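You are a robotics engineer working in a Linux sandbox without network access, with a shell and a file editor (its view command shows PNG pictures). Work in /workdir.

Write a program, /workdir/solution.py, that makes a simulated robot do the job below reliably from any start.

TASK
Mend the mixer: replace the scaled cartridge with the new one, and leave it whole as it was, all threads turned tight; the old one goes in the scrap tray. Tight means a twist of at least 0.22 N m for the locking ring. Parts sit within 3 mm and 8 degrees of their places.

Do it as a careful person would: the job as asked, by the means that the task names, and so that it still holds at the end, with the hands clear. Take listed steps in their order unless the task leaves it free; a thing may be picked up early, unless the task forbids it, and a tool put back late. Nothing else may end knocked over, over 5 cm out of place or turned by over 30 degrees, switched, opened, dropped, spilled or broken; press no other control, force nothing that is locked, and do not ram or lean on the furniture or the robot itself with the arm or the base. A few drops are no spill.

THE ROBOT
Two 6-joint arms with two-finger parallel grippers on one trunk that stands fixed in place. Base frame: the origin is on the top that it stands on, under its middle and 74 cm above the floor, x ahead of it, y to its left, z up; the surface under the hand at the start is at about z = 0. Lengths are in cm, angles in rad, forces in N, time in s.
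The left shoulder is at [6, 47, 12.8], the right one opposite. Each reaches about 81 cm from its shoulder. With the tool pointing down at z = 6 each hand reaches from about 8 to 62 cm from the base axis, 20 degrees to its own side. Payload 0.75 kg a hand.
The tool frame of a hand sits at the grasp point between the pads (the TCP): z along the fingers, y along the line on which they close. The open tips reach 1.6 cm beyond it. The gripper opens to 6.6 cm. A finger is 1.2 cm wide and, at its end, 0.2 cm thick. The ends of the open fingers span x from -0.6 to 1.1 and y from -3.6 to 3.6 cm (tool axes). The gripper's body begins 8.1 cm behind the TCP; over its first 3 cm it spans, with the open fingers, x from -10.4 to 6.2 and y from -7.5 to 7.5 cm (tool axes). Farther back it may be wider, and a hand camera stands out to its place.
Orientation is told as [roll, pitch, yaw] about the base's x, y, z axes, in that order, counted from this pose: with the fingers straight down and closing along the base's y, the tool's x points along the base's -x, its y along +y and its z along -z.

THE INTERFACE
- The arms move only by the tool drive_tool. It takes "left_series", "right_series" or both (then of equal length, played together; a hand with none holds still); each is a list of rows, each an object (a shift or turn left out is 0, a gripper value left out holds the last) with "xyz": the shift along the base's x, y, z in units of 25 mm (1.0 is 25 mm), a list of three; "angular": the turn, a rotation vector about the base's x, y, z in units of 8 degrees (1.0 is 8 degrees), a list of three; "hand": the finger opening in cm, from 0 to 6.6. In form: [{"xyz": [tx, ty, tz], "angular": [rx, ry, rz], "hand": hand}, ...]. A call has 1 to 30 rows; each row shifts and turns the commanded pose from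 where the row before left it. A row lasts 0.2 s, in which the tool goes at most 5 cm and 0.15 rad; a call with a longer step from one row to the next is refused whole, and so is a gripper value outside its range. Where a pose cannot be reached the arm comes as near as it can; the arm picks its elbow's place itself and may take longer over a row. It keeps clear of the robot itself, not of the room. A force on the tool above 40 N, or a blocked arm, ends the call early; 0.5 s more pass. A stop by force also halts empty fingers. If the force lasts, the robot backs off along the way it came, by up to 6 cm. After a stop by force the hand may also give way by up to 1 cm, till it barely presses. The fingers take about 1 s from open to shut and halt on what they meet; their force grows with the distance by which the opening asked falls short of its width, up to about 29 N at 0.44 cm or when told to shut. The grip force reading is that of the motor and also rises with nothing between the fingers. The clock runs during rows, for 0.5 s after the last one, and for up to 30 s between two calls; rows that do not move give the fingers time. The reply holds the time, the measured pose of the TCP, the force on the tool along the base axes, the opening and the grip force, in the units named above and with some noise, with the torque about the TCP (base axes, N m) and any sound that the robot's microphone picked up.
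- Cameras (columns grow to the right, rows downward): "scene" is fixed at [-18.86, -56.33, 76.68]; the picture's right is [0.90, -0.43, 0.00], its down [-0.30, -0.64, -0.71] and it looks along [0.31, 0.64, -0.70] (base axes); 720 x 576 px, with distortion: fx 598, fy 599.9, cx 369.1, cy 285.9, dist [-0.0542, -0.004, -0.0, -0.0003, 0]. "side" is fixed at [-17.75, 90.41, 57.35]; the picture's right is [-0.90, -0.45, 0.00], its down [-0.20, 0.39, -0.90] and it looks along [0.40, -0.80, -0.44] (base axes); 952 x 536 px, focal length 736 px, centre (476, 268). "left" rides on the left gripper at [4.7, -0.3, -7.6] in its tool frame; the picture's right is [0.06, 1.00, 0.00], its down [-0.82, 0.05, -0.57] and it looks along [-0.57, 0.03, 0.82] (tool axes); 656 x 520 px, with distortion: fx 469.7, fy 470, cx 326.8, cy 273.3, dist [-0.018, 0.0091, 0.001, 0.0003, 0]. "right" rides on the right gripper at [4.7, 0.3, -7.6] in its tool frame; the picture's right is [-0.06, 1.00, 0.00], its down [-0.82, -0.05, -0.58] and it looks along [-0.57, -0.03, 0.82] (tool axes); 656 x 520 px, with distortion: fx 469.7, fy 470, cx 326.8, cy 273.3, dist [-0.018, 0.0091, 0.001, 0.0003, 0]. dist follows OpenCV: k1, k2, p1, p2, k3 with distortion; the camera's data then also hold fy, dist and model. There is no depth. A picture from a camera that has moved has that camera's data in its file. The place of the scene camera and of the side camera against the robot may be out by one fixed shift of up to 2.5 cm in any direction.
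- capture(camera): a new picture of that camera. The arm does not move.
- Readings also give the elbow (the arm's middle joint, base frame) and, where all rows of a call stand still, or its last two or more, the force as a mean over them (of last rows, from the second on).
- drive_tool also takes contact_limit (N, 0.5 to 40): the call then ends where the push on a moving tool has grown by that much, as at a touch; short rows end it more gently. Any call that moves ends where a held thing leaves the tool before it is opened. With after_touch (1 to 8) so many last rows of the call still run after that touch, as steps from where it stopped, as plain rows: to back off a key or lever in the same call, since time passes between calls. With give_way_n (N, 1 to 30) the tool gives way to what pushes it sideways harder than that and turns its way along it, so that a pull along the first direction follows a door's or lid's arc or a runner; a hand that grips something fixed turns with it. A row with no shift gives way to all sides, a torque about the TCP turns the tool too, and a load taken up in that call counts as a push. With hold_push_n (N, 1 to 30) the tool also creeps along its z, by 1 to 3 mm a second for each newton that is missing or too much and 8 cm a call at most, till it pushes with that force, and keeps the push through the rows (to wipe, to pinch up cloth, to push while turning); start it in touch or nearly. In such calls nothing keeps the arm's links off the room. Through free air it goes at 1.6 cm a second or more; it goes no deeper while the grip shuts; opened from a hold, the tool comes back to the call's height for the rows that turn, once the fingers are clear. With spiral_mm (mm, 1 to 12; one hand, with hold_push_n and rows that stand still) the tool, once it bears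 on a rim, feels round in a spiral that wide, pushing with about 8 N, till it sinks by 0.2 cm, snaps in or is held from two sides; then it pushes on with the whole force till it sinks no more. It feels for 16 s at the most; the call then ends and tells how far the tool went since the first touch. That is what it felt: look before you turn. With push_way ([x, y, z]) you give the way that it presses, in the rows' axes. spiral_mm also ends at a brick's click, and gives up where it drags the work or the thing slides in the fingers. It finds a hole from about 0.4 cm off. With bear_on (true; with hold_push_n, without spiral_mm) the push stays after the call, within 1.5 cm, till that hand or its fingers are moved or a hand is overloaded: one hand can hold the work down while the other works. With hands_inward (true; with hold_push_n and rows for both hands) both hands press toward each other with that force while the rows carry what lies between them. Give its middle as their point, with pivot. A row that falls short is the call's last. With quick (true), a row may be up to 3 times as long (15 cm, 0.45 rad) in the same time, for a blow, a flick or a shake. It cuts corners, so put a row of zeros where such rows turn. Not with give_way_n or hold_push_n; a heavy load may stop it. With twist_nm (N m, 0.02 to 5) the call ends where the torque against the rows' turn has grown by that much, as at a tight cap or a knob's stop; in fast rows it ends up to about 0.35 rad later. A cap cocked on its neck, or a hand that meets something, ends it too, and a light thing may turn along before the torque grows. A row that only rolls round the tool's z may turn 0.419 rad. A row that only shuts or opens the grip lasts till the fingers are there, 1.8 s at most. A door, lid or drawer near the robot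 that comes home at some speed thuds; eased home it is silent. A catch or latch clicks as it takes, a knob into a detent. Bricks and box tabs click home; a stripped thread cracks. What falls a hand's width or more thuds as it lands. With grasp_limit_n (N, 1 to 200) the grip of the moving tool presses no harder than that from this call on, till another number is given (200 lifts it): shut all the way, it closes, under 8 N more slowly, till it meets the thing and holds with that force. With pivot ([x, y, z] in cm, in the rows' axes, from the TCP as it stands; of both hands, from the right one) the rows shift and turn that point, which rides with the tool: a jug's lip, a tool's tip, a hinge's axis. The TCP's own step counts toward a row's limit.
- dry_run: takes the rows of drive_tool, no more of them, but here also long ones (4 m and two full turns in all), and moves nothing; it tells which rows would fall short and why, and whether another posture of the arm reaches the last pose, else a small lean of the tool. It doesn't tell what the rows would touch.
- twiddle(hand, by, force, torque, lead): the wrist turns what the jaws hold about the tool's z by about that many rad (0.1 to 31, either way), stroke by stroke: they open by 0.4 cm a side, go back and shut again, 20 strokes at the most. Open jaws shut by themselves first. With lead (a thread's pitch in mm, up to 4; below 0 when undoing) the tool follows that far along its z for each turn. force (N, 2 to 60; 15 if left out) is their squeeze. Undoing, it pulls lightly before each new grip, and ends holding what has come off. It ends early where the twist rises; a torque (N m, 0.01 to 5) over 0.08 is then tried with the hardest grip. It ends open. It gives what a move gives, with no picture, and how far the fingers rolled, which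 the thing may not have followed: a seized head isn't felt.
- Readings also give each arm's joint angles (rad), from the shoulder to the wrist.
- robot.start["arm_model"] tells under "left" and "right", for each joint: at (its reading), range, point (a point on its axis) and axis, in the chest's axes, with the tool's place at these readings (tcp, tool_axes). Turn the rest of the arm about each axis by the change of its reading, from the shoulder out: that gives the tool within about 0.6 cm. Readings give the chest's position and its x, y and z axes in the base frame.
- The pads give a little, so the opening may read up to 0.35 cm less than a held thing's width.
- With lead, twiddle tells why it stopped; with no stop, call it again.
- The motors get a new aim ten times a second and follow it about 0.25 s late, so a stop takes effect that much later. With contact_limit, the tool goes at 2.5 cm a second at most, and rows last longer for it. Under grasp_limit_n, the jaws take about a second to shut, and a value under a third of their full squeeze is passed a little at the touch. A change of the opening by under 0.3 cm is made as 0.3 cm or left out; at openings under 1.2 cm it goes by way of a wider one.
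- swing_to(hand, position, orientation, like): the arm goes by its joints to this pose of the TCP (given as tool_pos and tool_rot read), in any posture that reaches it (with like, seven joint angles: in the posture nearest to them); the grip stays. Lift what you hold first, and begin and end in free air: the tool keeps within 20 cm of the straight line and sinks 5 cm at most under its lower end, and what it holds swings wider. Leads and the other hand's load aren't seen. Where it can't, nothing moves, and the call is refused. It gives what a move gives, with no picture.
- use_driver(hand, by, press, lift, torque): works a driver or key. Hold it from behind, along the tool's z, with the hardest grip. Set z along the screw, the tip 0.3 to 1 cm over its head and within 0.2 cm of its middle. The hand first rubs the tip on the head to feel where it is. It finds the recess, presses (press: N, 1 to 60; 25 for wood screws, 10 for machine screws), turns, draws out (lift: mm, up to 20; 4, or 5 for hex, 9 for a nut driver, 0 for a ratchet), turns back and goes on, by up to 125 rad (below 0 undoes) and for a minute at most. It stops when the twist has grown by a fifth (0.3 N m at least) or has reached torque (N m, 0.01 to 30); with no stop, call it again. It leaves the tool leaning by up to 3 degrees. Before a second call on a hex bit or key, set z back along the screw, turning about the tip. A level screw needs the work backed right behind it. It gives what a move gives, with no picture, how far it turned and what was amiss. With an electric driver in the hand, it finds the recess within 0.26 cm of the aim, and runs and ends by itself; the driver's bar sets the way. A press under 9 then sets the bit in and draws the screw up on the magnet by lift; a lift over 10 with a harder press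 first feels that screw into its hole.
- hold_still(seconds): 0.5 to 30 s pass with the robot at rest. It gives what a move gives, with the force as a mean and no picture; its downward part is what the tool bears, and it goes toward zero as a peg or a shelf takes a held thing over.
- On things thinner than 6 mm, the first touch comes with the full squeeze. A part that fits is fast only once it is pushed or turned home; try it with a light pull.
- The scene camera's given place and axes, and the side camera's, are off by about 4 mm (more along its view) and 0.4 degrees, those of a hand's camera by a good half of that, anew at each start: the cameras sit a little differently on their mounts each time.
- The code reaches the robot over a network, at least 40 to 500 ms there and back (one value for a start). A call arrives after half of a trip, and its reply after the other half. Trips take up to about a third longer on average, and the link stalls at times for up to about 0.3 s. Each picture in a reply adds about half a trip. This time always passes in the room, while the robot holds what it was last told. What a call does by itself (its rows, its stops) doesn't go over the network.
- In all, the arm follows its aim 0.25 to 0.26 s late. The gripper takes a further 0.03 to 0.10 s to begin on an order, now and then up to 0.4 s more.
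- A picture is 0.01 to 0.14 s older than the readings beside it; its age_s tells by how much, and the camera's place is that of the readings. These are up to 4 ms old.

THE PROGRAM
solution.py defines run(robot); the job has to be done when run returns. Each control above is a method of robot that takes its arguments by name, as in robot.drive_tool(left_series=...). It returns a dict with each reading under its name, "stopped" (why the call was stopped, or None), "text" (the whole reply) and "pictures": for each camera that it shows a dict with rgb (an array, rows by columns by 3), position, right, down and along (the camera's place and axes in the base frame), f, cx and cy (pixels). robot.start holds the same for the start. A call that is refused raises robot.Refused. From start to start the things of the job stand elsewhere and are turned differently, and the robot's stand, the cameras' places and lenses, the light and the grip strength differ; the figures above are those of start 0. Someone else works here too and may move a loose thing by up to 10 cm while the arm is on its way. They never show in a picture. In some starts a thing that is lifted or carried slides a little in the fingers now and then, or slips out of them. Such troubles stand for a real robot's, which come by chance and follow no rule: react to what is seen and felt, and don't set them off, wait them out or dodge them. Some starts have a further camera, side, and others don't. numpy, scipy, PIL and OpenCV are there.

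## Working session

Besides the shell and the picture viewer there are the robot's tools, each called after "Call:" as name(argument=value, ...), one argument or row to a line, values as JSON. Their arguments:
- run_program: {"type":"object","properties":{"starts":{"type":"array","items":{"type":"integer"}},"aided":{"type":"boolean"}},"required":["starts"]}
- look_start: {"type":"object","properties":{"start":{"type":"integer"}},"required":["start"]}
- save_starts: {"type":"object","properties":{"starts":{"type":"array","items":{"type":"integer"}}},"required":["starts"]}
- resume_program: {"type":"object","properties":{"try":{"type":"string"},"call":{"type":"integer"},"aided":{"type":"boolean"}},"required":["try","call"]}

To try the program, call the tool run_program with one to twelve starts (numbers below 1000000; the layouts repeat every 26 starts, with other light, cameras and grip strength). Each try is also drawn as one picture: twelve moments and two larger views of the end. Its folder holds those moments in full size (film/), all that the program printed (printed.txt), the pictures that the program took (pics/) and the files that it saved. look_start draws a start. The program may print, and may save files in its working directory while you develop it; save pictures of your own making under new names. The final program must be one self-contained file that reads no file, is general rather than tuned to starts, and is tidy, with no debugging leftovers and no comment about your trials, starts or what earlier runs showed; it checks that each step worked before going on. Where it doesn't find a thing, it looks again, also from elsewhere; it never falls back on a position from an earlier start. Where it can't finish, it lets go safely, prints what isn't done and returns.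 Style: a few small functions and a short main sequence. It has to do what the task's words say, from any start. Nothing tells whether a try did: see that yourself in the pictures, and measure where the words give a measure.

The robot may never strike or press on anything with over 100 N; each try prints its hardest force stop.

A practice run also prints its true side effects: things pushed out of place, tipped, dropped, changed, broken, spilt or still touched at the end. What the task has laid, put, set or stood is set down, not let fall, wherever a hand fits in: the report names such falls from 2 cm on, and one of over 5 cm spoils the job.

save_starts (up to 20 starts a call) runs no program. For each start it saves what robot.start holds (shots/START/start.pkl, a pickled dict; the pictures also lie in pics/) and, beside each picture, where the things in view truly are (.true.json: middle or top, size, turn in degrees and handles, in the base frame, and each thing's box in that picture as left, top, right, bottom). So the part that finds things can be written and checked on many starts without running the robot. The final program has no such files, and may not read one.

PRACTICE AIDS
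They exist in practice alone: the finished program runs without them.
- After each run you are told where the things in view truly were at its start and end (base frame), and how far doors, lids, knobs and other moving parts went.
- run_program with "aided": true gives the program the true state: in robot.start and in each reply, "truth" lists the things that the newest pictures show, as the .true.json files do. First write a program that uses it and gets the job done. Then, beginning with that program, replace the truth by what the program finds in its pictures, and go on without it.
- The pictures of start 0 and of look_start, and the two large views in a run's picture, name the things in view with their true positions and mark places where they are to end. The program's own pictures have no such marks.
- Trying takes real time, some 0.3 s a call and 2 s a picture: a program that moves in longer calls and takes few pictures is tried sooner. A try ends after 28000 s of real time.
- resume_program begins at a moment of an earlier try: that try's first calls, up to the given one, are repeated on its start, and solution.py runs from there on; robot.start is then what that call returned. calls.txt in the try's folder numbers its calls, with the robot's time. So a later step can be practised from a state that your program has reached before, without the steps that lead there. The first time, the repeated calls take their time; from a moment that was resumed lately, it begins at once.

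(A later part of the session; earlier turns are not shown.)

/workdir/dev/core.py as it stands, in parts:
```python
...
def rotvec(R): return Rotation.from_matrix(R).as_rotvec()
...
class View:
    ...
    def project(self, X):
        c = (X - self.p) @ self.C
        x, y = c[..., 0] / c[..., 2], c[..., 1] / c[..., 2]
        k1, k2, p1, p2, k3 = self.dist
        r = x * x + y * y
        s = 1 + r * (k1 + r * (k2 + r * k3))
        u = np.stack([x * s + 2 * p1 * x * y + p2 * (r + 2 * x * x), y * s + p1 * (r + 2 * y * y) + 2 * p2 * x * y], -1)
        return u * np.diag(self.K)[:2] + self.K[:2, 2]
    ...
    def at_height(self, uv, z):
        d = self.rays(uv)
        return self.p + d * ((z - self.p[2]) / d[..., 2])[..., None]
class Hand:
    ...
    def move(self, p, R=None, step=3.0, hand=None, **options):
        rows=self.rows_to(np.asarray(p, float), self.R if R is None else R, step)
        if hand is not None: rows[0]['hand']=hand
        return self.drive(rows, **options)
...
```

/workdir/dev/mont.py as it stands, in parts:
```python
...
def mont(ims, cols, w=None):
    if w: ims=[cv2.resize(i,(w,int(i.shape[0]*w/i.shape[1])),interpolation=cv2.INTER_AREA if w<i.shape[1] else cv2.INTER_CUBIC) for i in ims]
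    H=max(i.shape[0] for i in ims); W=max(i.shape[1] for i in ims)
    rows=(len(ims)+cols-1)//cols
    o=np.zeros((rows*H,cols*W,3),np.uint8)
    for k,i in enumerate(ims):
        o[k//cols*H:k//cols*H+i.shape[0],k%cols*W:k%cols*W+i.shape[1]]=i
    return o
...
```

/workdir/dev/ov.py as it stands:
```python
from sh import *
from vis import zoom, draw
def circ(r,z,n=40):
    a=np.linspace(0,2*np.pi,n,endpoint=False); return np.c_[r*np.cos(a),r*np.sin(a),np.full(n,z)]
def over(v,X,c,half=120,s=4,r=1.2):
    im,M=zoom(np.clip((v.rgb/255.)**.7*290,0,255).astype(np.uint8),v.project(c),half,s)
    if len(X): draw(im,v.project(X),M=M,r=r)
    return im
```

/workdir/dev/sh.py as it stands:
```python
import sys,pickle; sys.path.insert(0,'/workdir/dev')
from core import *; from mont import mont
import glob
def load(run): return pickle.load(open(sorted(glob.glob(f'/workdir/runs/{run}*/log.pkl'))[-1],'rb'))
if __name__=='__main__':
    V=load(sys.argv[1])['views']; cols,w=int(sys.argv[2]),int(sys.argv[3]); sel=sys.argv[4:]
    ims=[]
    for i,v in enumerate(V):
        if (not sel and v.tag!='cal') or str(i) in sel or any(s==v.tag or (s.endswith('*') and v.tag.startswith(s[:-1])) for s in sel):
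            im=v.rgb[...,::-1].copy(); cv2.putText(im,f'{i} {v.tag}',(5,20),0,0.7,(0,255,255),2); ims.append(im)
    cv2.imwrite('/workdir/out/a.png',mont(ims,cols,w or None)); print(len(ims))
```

View /workdir/out/a.png

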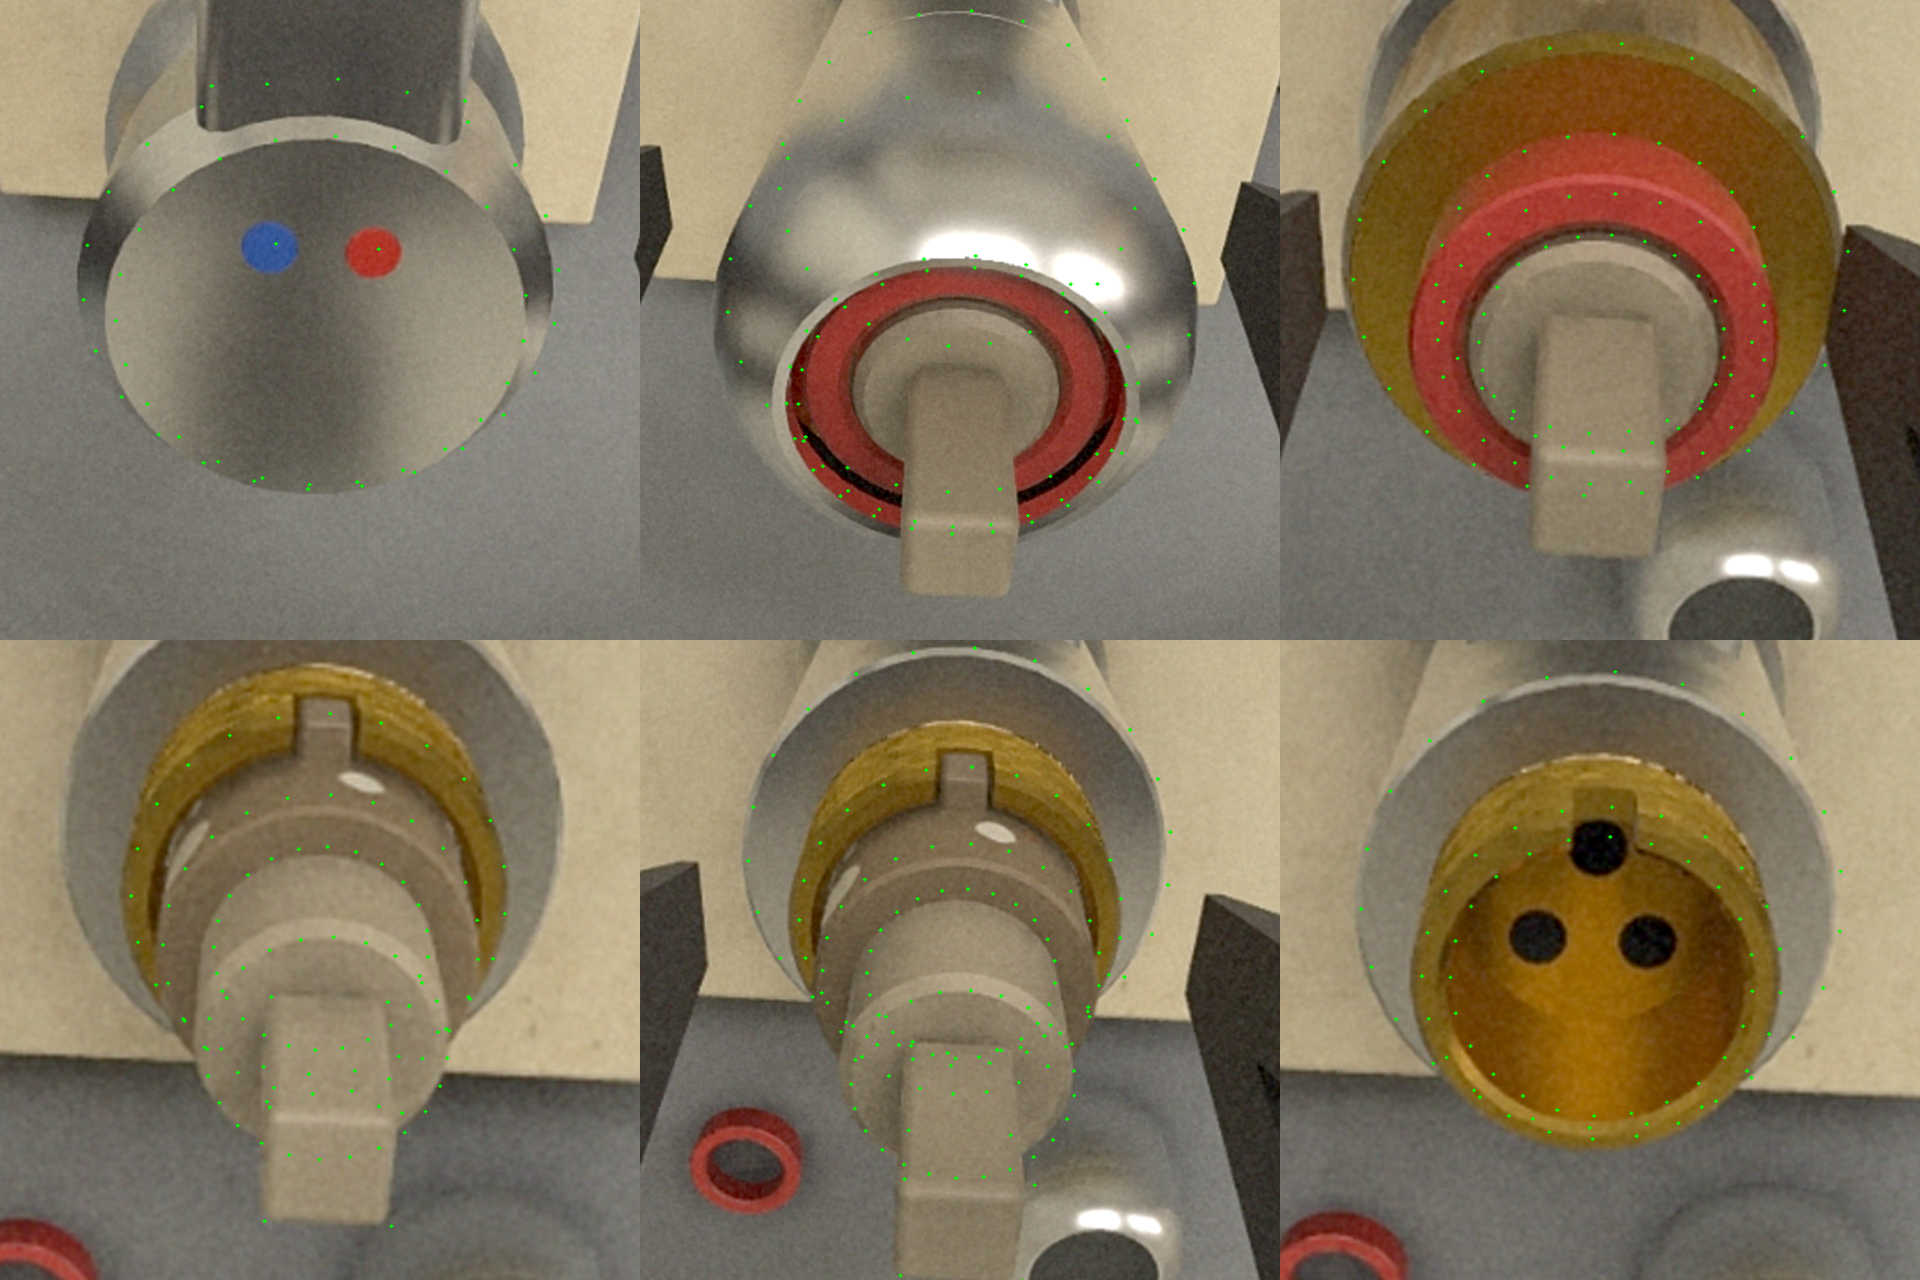

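```bash
cd /workdir && python3 - <<'E'
import pickle,numpy as np
np.set_printoptions(precision=3,suppress=True)
st=pickle.load(open('shots/2/start.pkl','rb'))
m=st['arm_model']['left']
for k in m: print(k,np.array(m[k]))
print([k for k in st])
import scipy,cv2,sys; print(scipy.__version__,cv2.__version__,np.__version__,sys.version)
E
cat > dev/shape.py <<'E'
import cv2, numpy as np
from scipy.spatial.transform import Rotation
UP = np.array([0, 0, 1.0])
def pose(at=(0, 0, 0), turn=(0, 0, 0)):
    T = np.eye(4)
    T[:3, :3], T[:3, 3] = cv2.Rodrigues(np.array(turn, float))[0], at
    return T
def apply(T, points): return np.asarray(points) @ T[:3, :3].T + T[:3, 3]
inv=np.linalg.inv
def circle(radius, z, n):
    a = np.linspace(0, 2 * np.pi, n, endpoint=False)
    return np.c_[radius * np.cos(a), radius * np.sin(a), np.full(n, z)]
def sample(image, uv):
    flat = uv.reshape(-1, uv.shape[-2], 2).astype(np.float32)
    return cv2.remap(image, flat, None, cv2.INTER_LINEAR).reshape(uv.shape[:-1] + image.shape[2:])
class Shape:
    def __init__(self, profile, rims, boxes=()):
        self.profile, self.rims, self.boxes = np.array(profile, float), rims, np.array(boxes, float)
    def hides(self, points, eye):
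        way = eye - points
        X = points + way / np.linalg.norm(way, axis=1, keepdims=True) * np.arange(0.08, 7, 0.08)[:, None, None]
        radius = np.interp(X[..., 2], self.profile[:, 1], self.profile[:, 0], left=0, right=0)
        inside = np.hypot(X[..., 0], X[..., 1]) < radius - 0.02
        for low, high in self.boxes:
            inside |= ((X > low + 0.01) & (X < high - 0.01)).all(-1)
        return inside.any(0)
    def outline(self, eye, gap=0.25):
        lines = []
        for radius, z in self.rims:
            ring = circle(radius, z, int(6.3 * radius / gap))
            lines.append((ring, np.cross(UP, ring)))
        ends = [(np.where(c, high, low), np.where(np.arange(3) == k, high, np.where(c, high, low)))
                for low, high in self.boxes for c in np.ndindex(2, 2, 2) for k in range(3) if not c[k]]
        for (r0, z0), (r1, z1) in zip(self.profile, self.profile[1:]):
            graze = (r0 + (r1 - r0) / (z1 - z0) * (eye[2] - z0)) / np.hypot(*eye[:2])
            for a in np.arctan2(eye[1], eye[0]) + np.arccos([graze] * 2) * [1, -1] if abs(graze) < 1 else ():
                ends.append(np.array([[r * np.cos(a), r * np.sin(a), z] for r, z in ((r0, z0), (r1, z1))]))
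        for a, b in ends:
            n = round(np.linalg.norm(b - a) / gap)
            if n: lines.append((a + (b - a) * (np.arange(n)[:, None] + 0.5) / n, np.tile(b - a, (n, 1))))
        points, ways = (np.vstack(v) for v in zip(*lines))
        shown = ~self.hides(points, eye)
        return points[shown], ways[shown] / np.linalg.norm(ways[shown], axis=1, keepdims=True)
def edge_map(rgb, blur, soft=1.0):
    image = cv2.GaussianBlur(np.sqrt(rgb.astype(np.float32)), (0, 0), blur)
    gx, gy = (cv2.Sobel(image, -1, *d) * blur for d in ((1, 0), (0, 1)))
    power = (gx * gx + gy * gy).sum(2)
    return np.dstack([(gy * gy - gx * gx).sum(2), -2 * (gx * gy).sum(2)]) / ((power + soft**2)**.75 * soft**.5)[..., None]
def match(view, E, shape, T, moves):
    eye = apply(inv(T), view.p)
    P, W = shape.outline(eye)
    t = view.project(apply(T, P + 0.02 * W)) - view.project(apply(T, P))
    a = 2 * np.arctan2(t[:, 1], t[:, 0])
    mid = UP * shape.profile[-1, 1] / 2
    X = (P - mid) @ (T[:3, :3] @ Rotation.from_rotvec(moves[:, 3:]).as_matrix()).transpose(0, 2, 1) + apply(T, mid + moves[:, :3])[:, None]
    return (sample(E, view.project(X)) * np.c_[np.cos(a), np.sin(a)]).sum(2).mean(1)
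def moved(shape, T, move):
    mid = UP * shape.profile[-1, 1] / 2
    return T @ pose(mid + move[:3], move[3:]) @ pose(-mid)
def refine(view, shape, T, spread):
    rng = np.random.default_rng(0); spread = np.array(spread, float)
    mean, cov = np.zeros(6), np.eye(6)
    for blur, rounds in ((3, 3), (2, 3), (1.2, 6)):
        E = edge_map(view.rgb, blur)
        for _ in range(rounds):
            x = rng.multivariate_normal(mean, cov, 400)
            now = moved(shape, T, mean * spread)
            score = match(view, E, shape, now, (x - mean) * spread) - 0.01 * (x * x).sum(1)
            best = x[np.argsort(score)[-40:]]
            mean, cov = best.mean(0), 1.3 * np.cov(best.T)
    T = moved(shape, T, mean * spread)
    return T, match(view, E, shape, T, np.zeros((1, 6)))[0]
E
cat > dev/g2.py <<'E'
from ov import *
from shape import *
import time
S=dict(
handle=Shape([(2,0),(2,1.9),(1.7,2.3)],[(1.7,2.3)],[[(-8,-.95,1.5),(-1.9,.95,2.1)]]),
shroud=Shape([(2.3,0),(2.3,3),(2.15,3.55),(1.9,4),(1.55,4.4)],[(1.55,4.4),(1.45,4.4),(2.3,0)]),
limiter=Shape([(1.3,0),(1.3,.9)],[(1.3,0),(1.3,.9),(.92,.9)]),
ring=Shape([(1.95,0),(1.95,2.8)],[(1.95,0),(1.95,2.8),(.95,2.8)]),
scaled=Shape([(1.25,0),(1.25,3.1),(.85,3.11),(.85,4.95)],[(1.25,0),(1.25,3.1),(.85,3.1),(.85,4.95)],[[(-.4,-.4,4.95),(.4,.4,6.6)],[(-1.55,-.2,1.5),(-1.25,.2,2)]]))
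SEL={'handle':[('009',7),('009',9),('009',10),('011',8),('011',9)],'shroud':[('009',11),('009',13),('009',14),('011',4),('011',6)],'limiter':[('009',15),('009',17),('009',18),('011',0),('011',2)],
'ring':[('009',19),('009',20),('009',21),('010',4),('010',6)],'scaled':[('009',22),('009',24),('009',25),('009',26),('010',0)]}
D={r:load(r) for r in('009','010','011')}; ps=D['009']['pose']
G=pose([ps[0],ps[1],0],UP*ps[2])@pose([-16,-12,0])
def truthpose(v,name):
    o=[o for o in v.truth if name in o['name']][0]; T=pose(o['centre'],UP*np.radians(o['yaw']+90))@pose([{'handle':3,'scaled':.15}.get(name,0),0,-o['size'][2]/2]); return G@T
if __name__=='__main__':
  ims=[]
  for name,sel in SEL.items():
    for r,i in sel:
        v=D[r]['views'][i]; T0=truthpose(v,name); t=time.time()
        T,s=refine(v,S[name],T0,[.15,.15,.15,.02,.02,.05 if len(S[name].boxes) else 0])
        print(name,v.tag,round(s,2),T[:3,3]-T0[:3,3],np.degrees(rotvec(T[:3,:3]@T0[:3,:3].T)),round(time.time()-t,2))
        P,_=S[name].outline(apply(inv(T),v.p)); X=apply(T,P); u=v.project(X); half=np.ptp(u,axis=0).max()*.55; c=v.at_height((u.min(0)+u.max(0))/2,0)
        ims.append(cv2.resize(over(v,X,c,half,192/half,1.1),(384,384)))
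  cv2.imwrite('out/a.png',mont(ims,5))
E
python3 dev/g2.py
```

```text
at [ 0.86   0.045  0.     1.216 -0.     1.9    0.855]
range [[-3.054  3.054]
 [-1.815  1.222]
 [ 0.     0.   ]
 [ 0.035  3.107]
 [-3.054  3.054]
 [-1.833  2.199]
 [-3.054  3.054]]
point [[ 6.   47.   -4.8 ]
 [ 6.   47.    0.  ]
 [ 6.   47.    0.  ]
 [10.76 41.48 29.71]
 [23.19 27.05 35.8 ]
 [29.41 19.83 38.85]
 [29.28 19.99 28.37]]
axis [[ 0.     0.    -1.   ]
 [ 0.758  0.653  0.   ]
 [ 0.     0.     0.   ]
 [ 0.758  0.653  0.   ]
 [-0.622  0.722 -0.305]
 [ 0.757  0.653  0.   ]
 [ 0.013 -0.015  1.   ]]
slides [False False False False False False False]
tcp [29.16 20.13 18.87]
tool_axes [[-1.     0.004  0.012]
 [ 0.004  1.     0.015]
 [-0.012  0.015 -1.   ]]
['stopped', 'text', 't', 'left_tool_pos', 'left_tool_rot', 'left_wrist_force', 'left_torque', 'left_gripper_width', 'left_grip_force', 'left_joint angles', 'left_elbow', 'right_tool_pos', 'right_tool_rot', 'right_wrist_force', 'right_torque', 'right_gripper_width', 'right_grip_force', 'right_joint angles', 'right_elbow', 'chest position', 'chest axes', 'pictures', 'arm_model']
1.16.1 4.12.0 2.3.5 3.13.15 (main, Aug  5 2026, 12:25:43) [GCC 15.3.0]
handle handle at 1.47 [ 0.02 -0.05  0.03] [-0.11  0.06 -0.27] 0.16
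handle handle lift 1.42 [ 0.02 -0.02  0.04] [-0.1  -1.44  0.62] 0.14
handle handle left 1.58 [0.34 0.03 0.14] [-0.02 -0.01  0.44] 0.13
handle handle at 1.53 [ 0.33 -0.03  0.14] [-0.04  0.47 -0.17] 0.13
handle handle grip 1.73 [ 0.36 -0.08  0.05] [ 0.18 -0.35  0.32] 0.14
shroud shroud at 2.04 [-0.01 -0.06 -0.04] [-0.18  0.96 -0.  ] 0.13
shroud shroud lift 2.7 [-0.01 -0.04  0.08] [ 0.13 -0.05 -0.  ] 0.13
shroud shroud left 2.13 [ 0.31 -0.13 -0.21] [ 0.27  0.96 -0.  ] 0.13
shroud shroud at 2.45 [ 0.24 -0.16  0.03] [-0.16  0.04  0.  ] 0.13
shroud shroud above 2.86 [-0.03  0.01  0.09] [0.19 0.04 0.  ] 0.13
limiter limiter at 2.29 [-0.07 -0.05  0.24] [ 0.45  1.67 -0.  ] 0.11
limiter limiter lift 2.42 [-0.15 -0.    0.17] [-0.55  0.46 -0.  ] 0.11
limiter limiter left 2.64 [-0.05 -0.17  0.25] [-0.24 -1.28 -0.  ] 0.11
limiter limiter at 2.56 [-0.01 -0.16  0.15] [ 0.23 -1.31 -0.  ] 0.11
limiter limiter above 2.55 [-0.08  0.    0.2 ] [ 0.75 -0.99  0.  ] 0.11
ring ringoff 1.96 [ 0.1  -0.13 -0.06] [-2.07  0.03  0.  ] 0.12
ring ring lift 2.06 [ 0.09 -0.07  0.02] [-1.25 -0.91  0.  ] 0.12
ring ring left 2.49 [ 0.   -0.21  0.03] [-0.82 -0.17 -0.  ] 0.12
ring ring at 2.07 [ 0.06 -0.23  0.08] [-0.38 -0.34 -0.  ] 0.12
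ring ring above 1.98 [ 0.15 -0.12 -0.01] [-2.14 -0.71 -0.  ] 0.12
scaled noring 1.84 [ 0.11 -0.03  0.11] [-0.13 -1.   -0.55] 0.15
scaled cart at 1.43 [ 0.1  -0.05  0.08] [ 0.09 -0.76  0.01] 0.15
scaled scaled lift 1.47 [ 0.03 -0.02 -0.05] [-0.46  0.01 -3.23] 0.14
scaled scaled left 1.43 [0.2  0.05 0.06] [-0.35 -0.34 -1.16] 0.13
scaled scaled at 1.26 [ 0.2   0.08 -0.07] [0.01 0.06 1.13] 0.13
```

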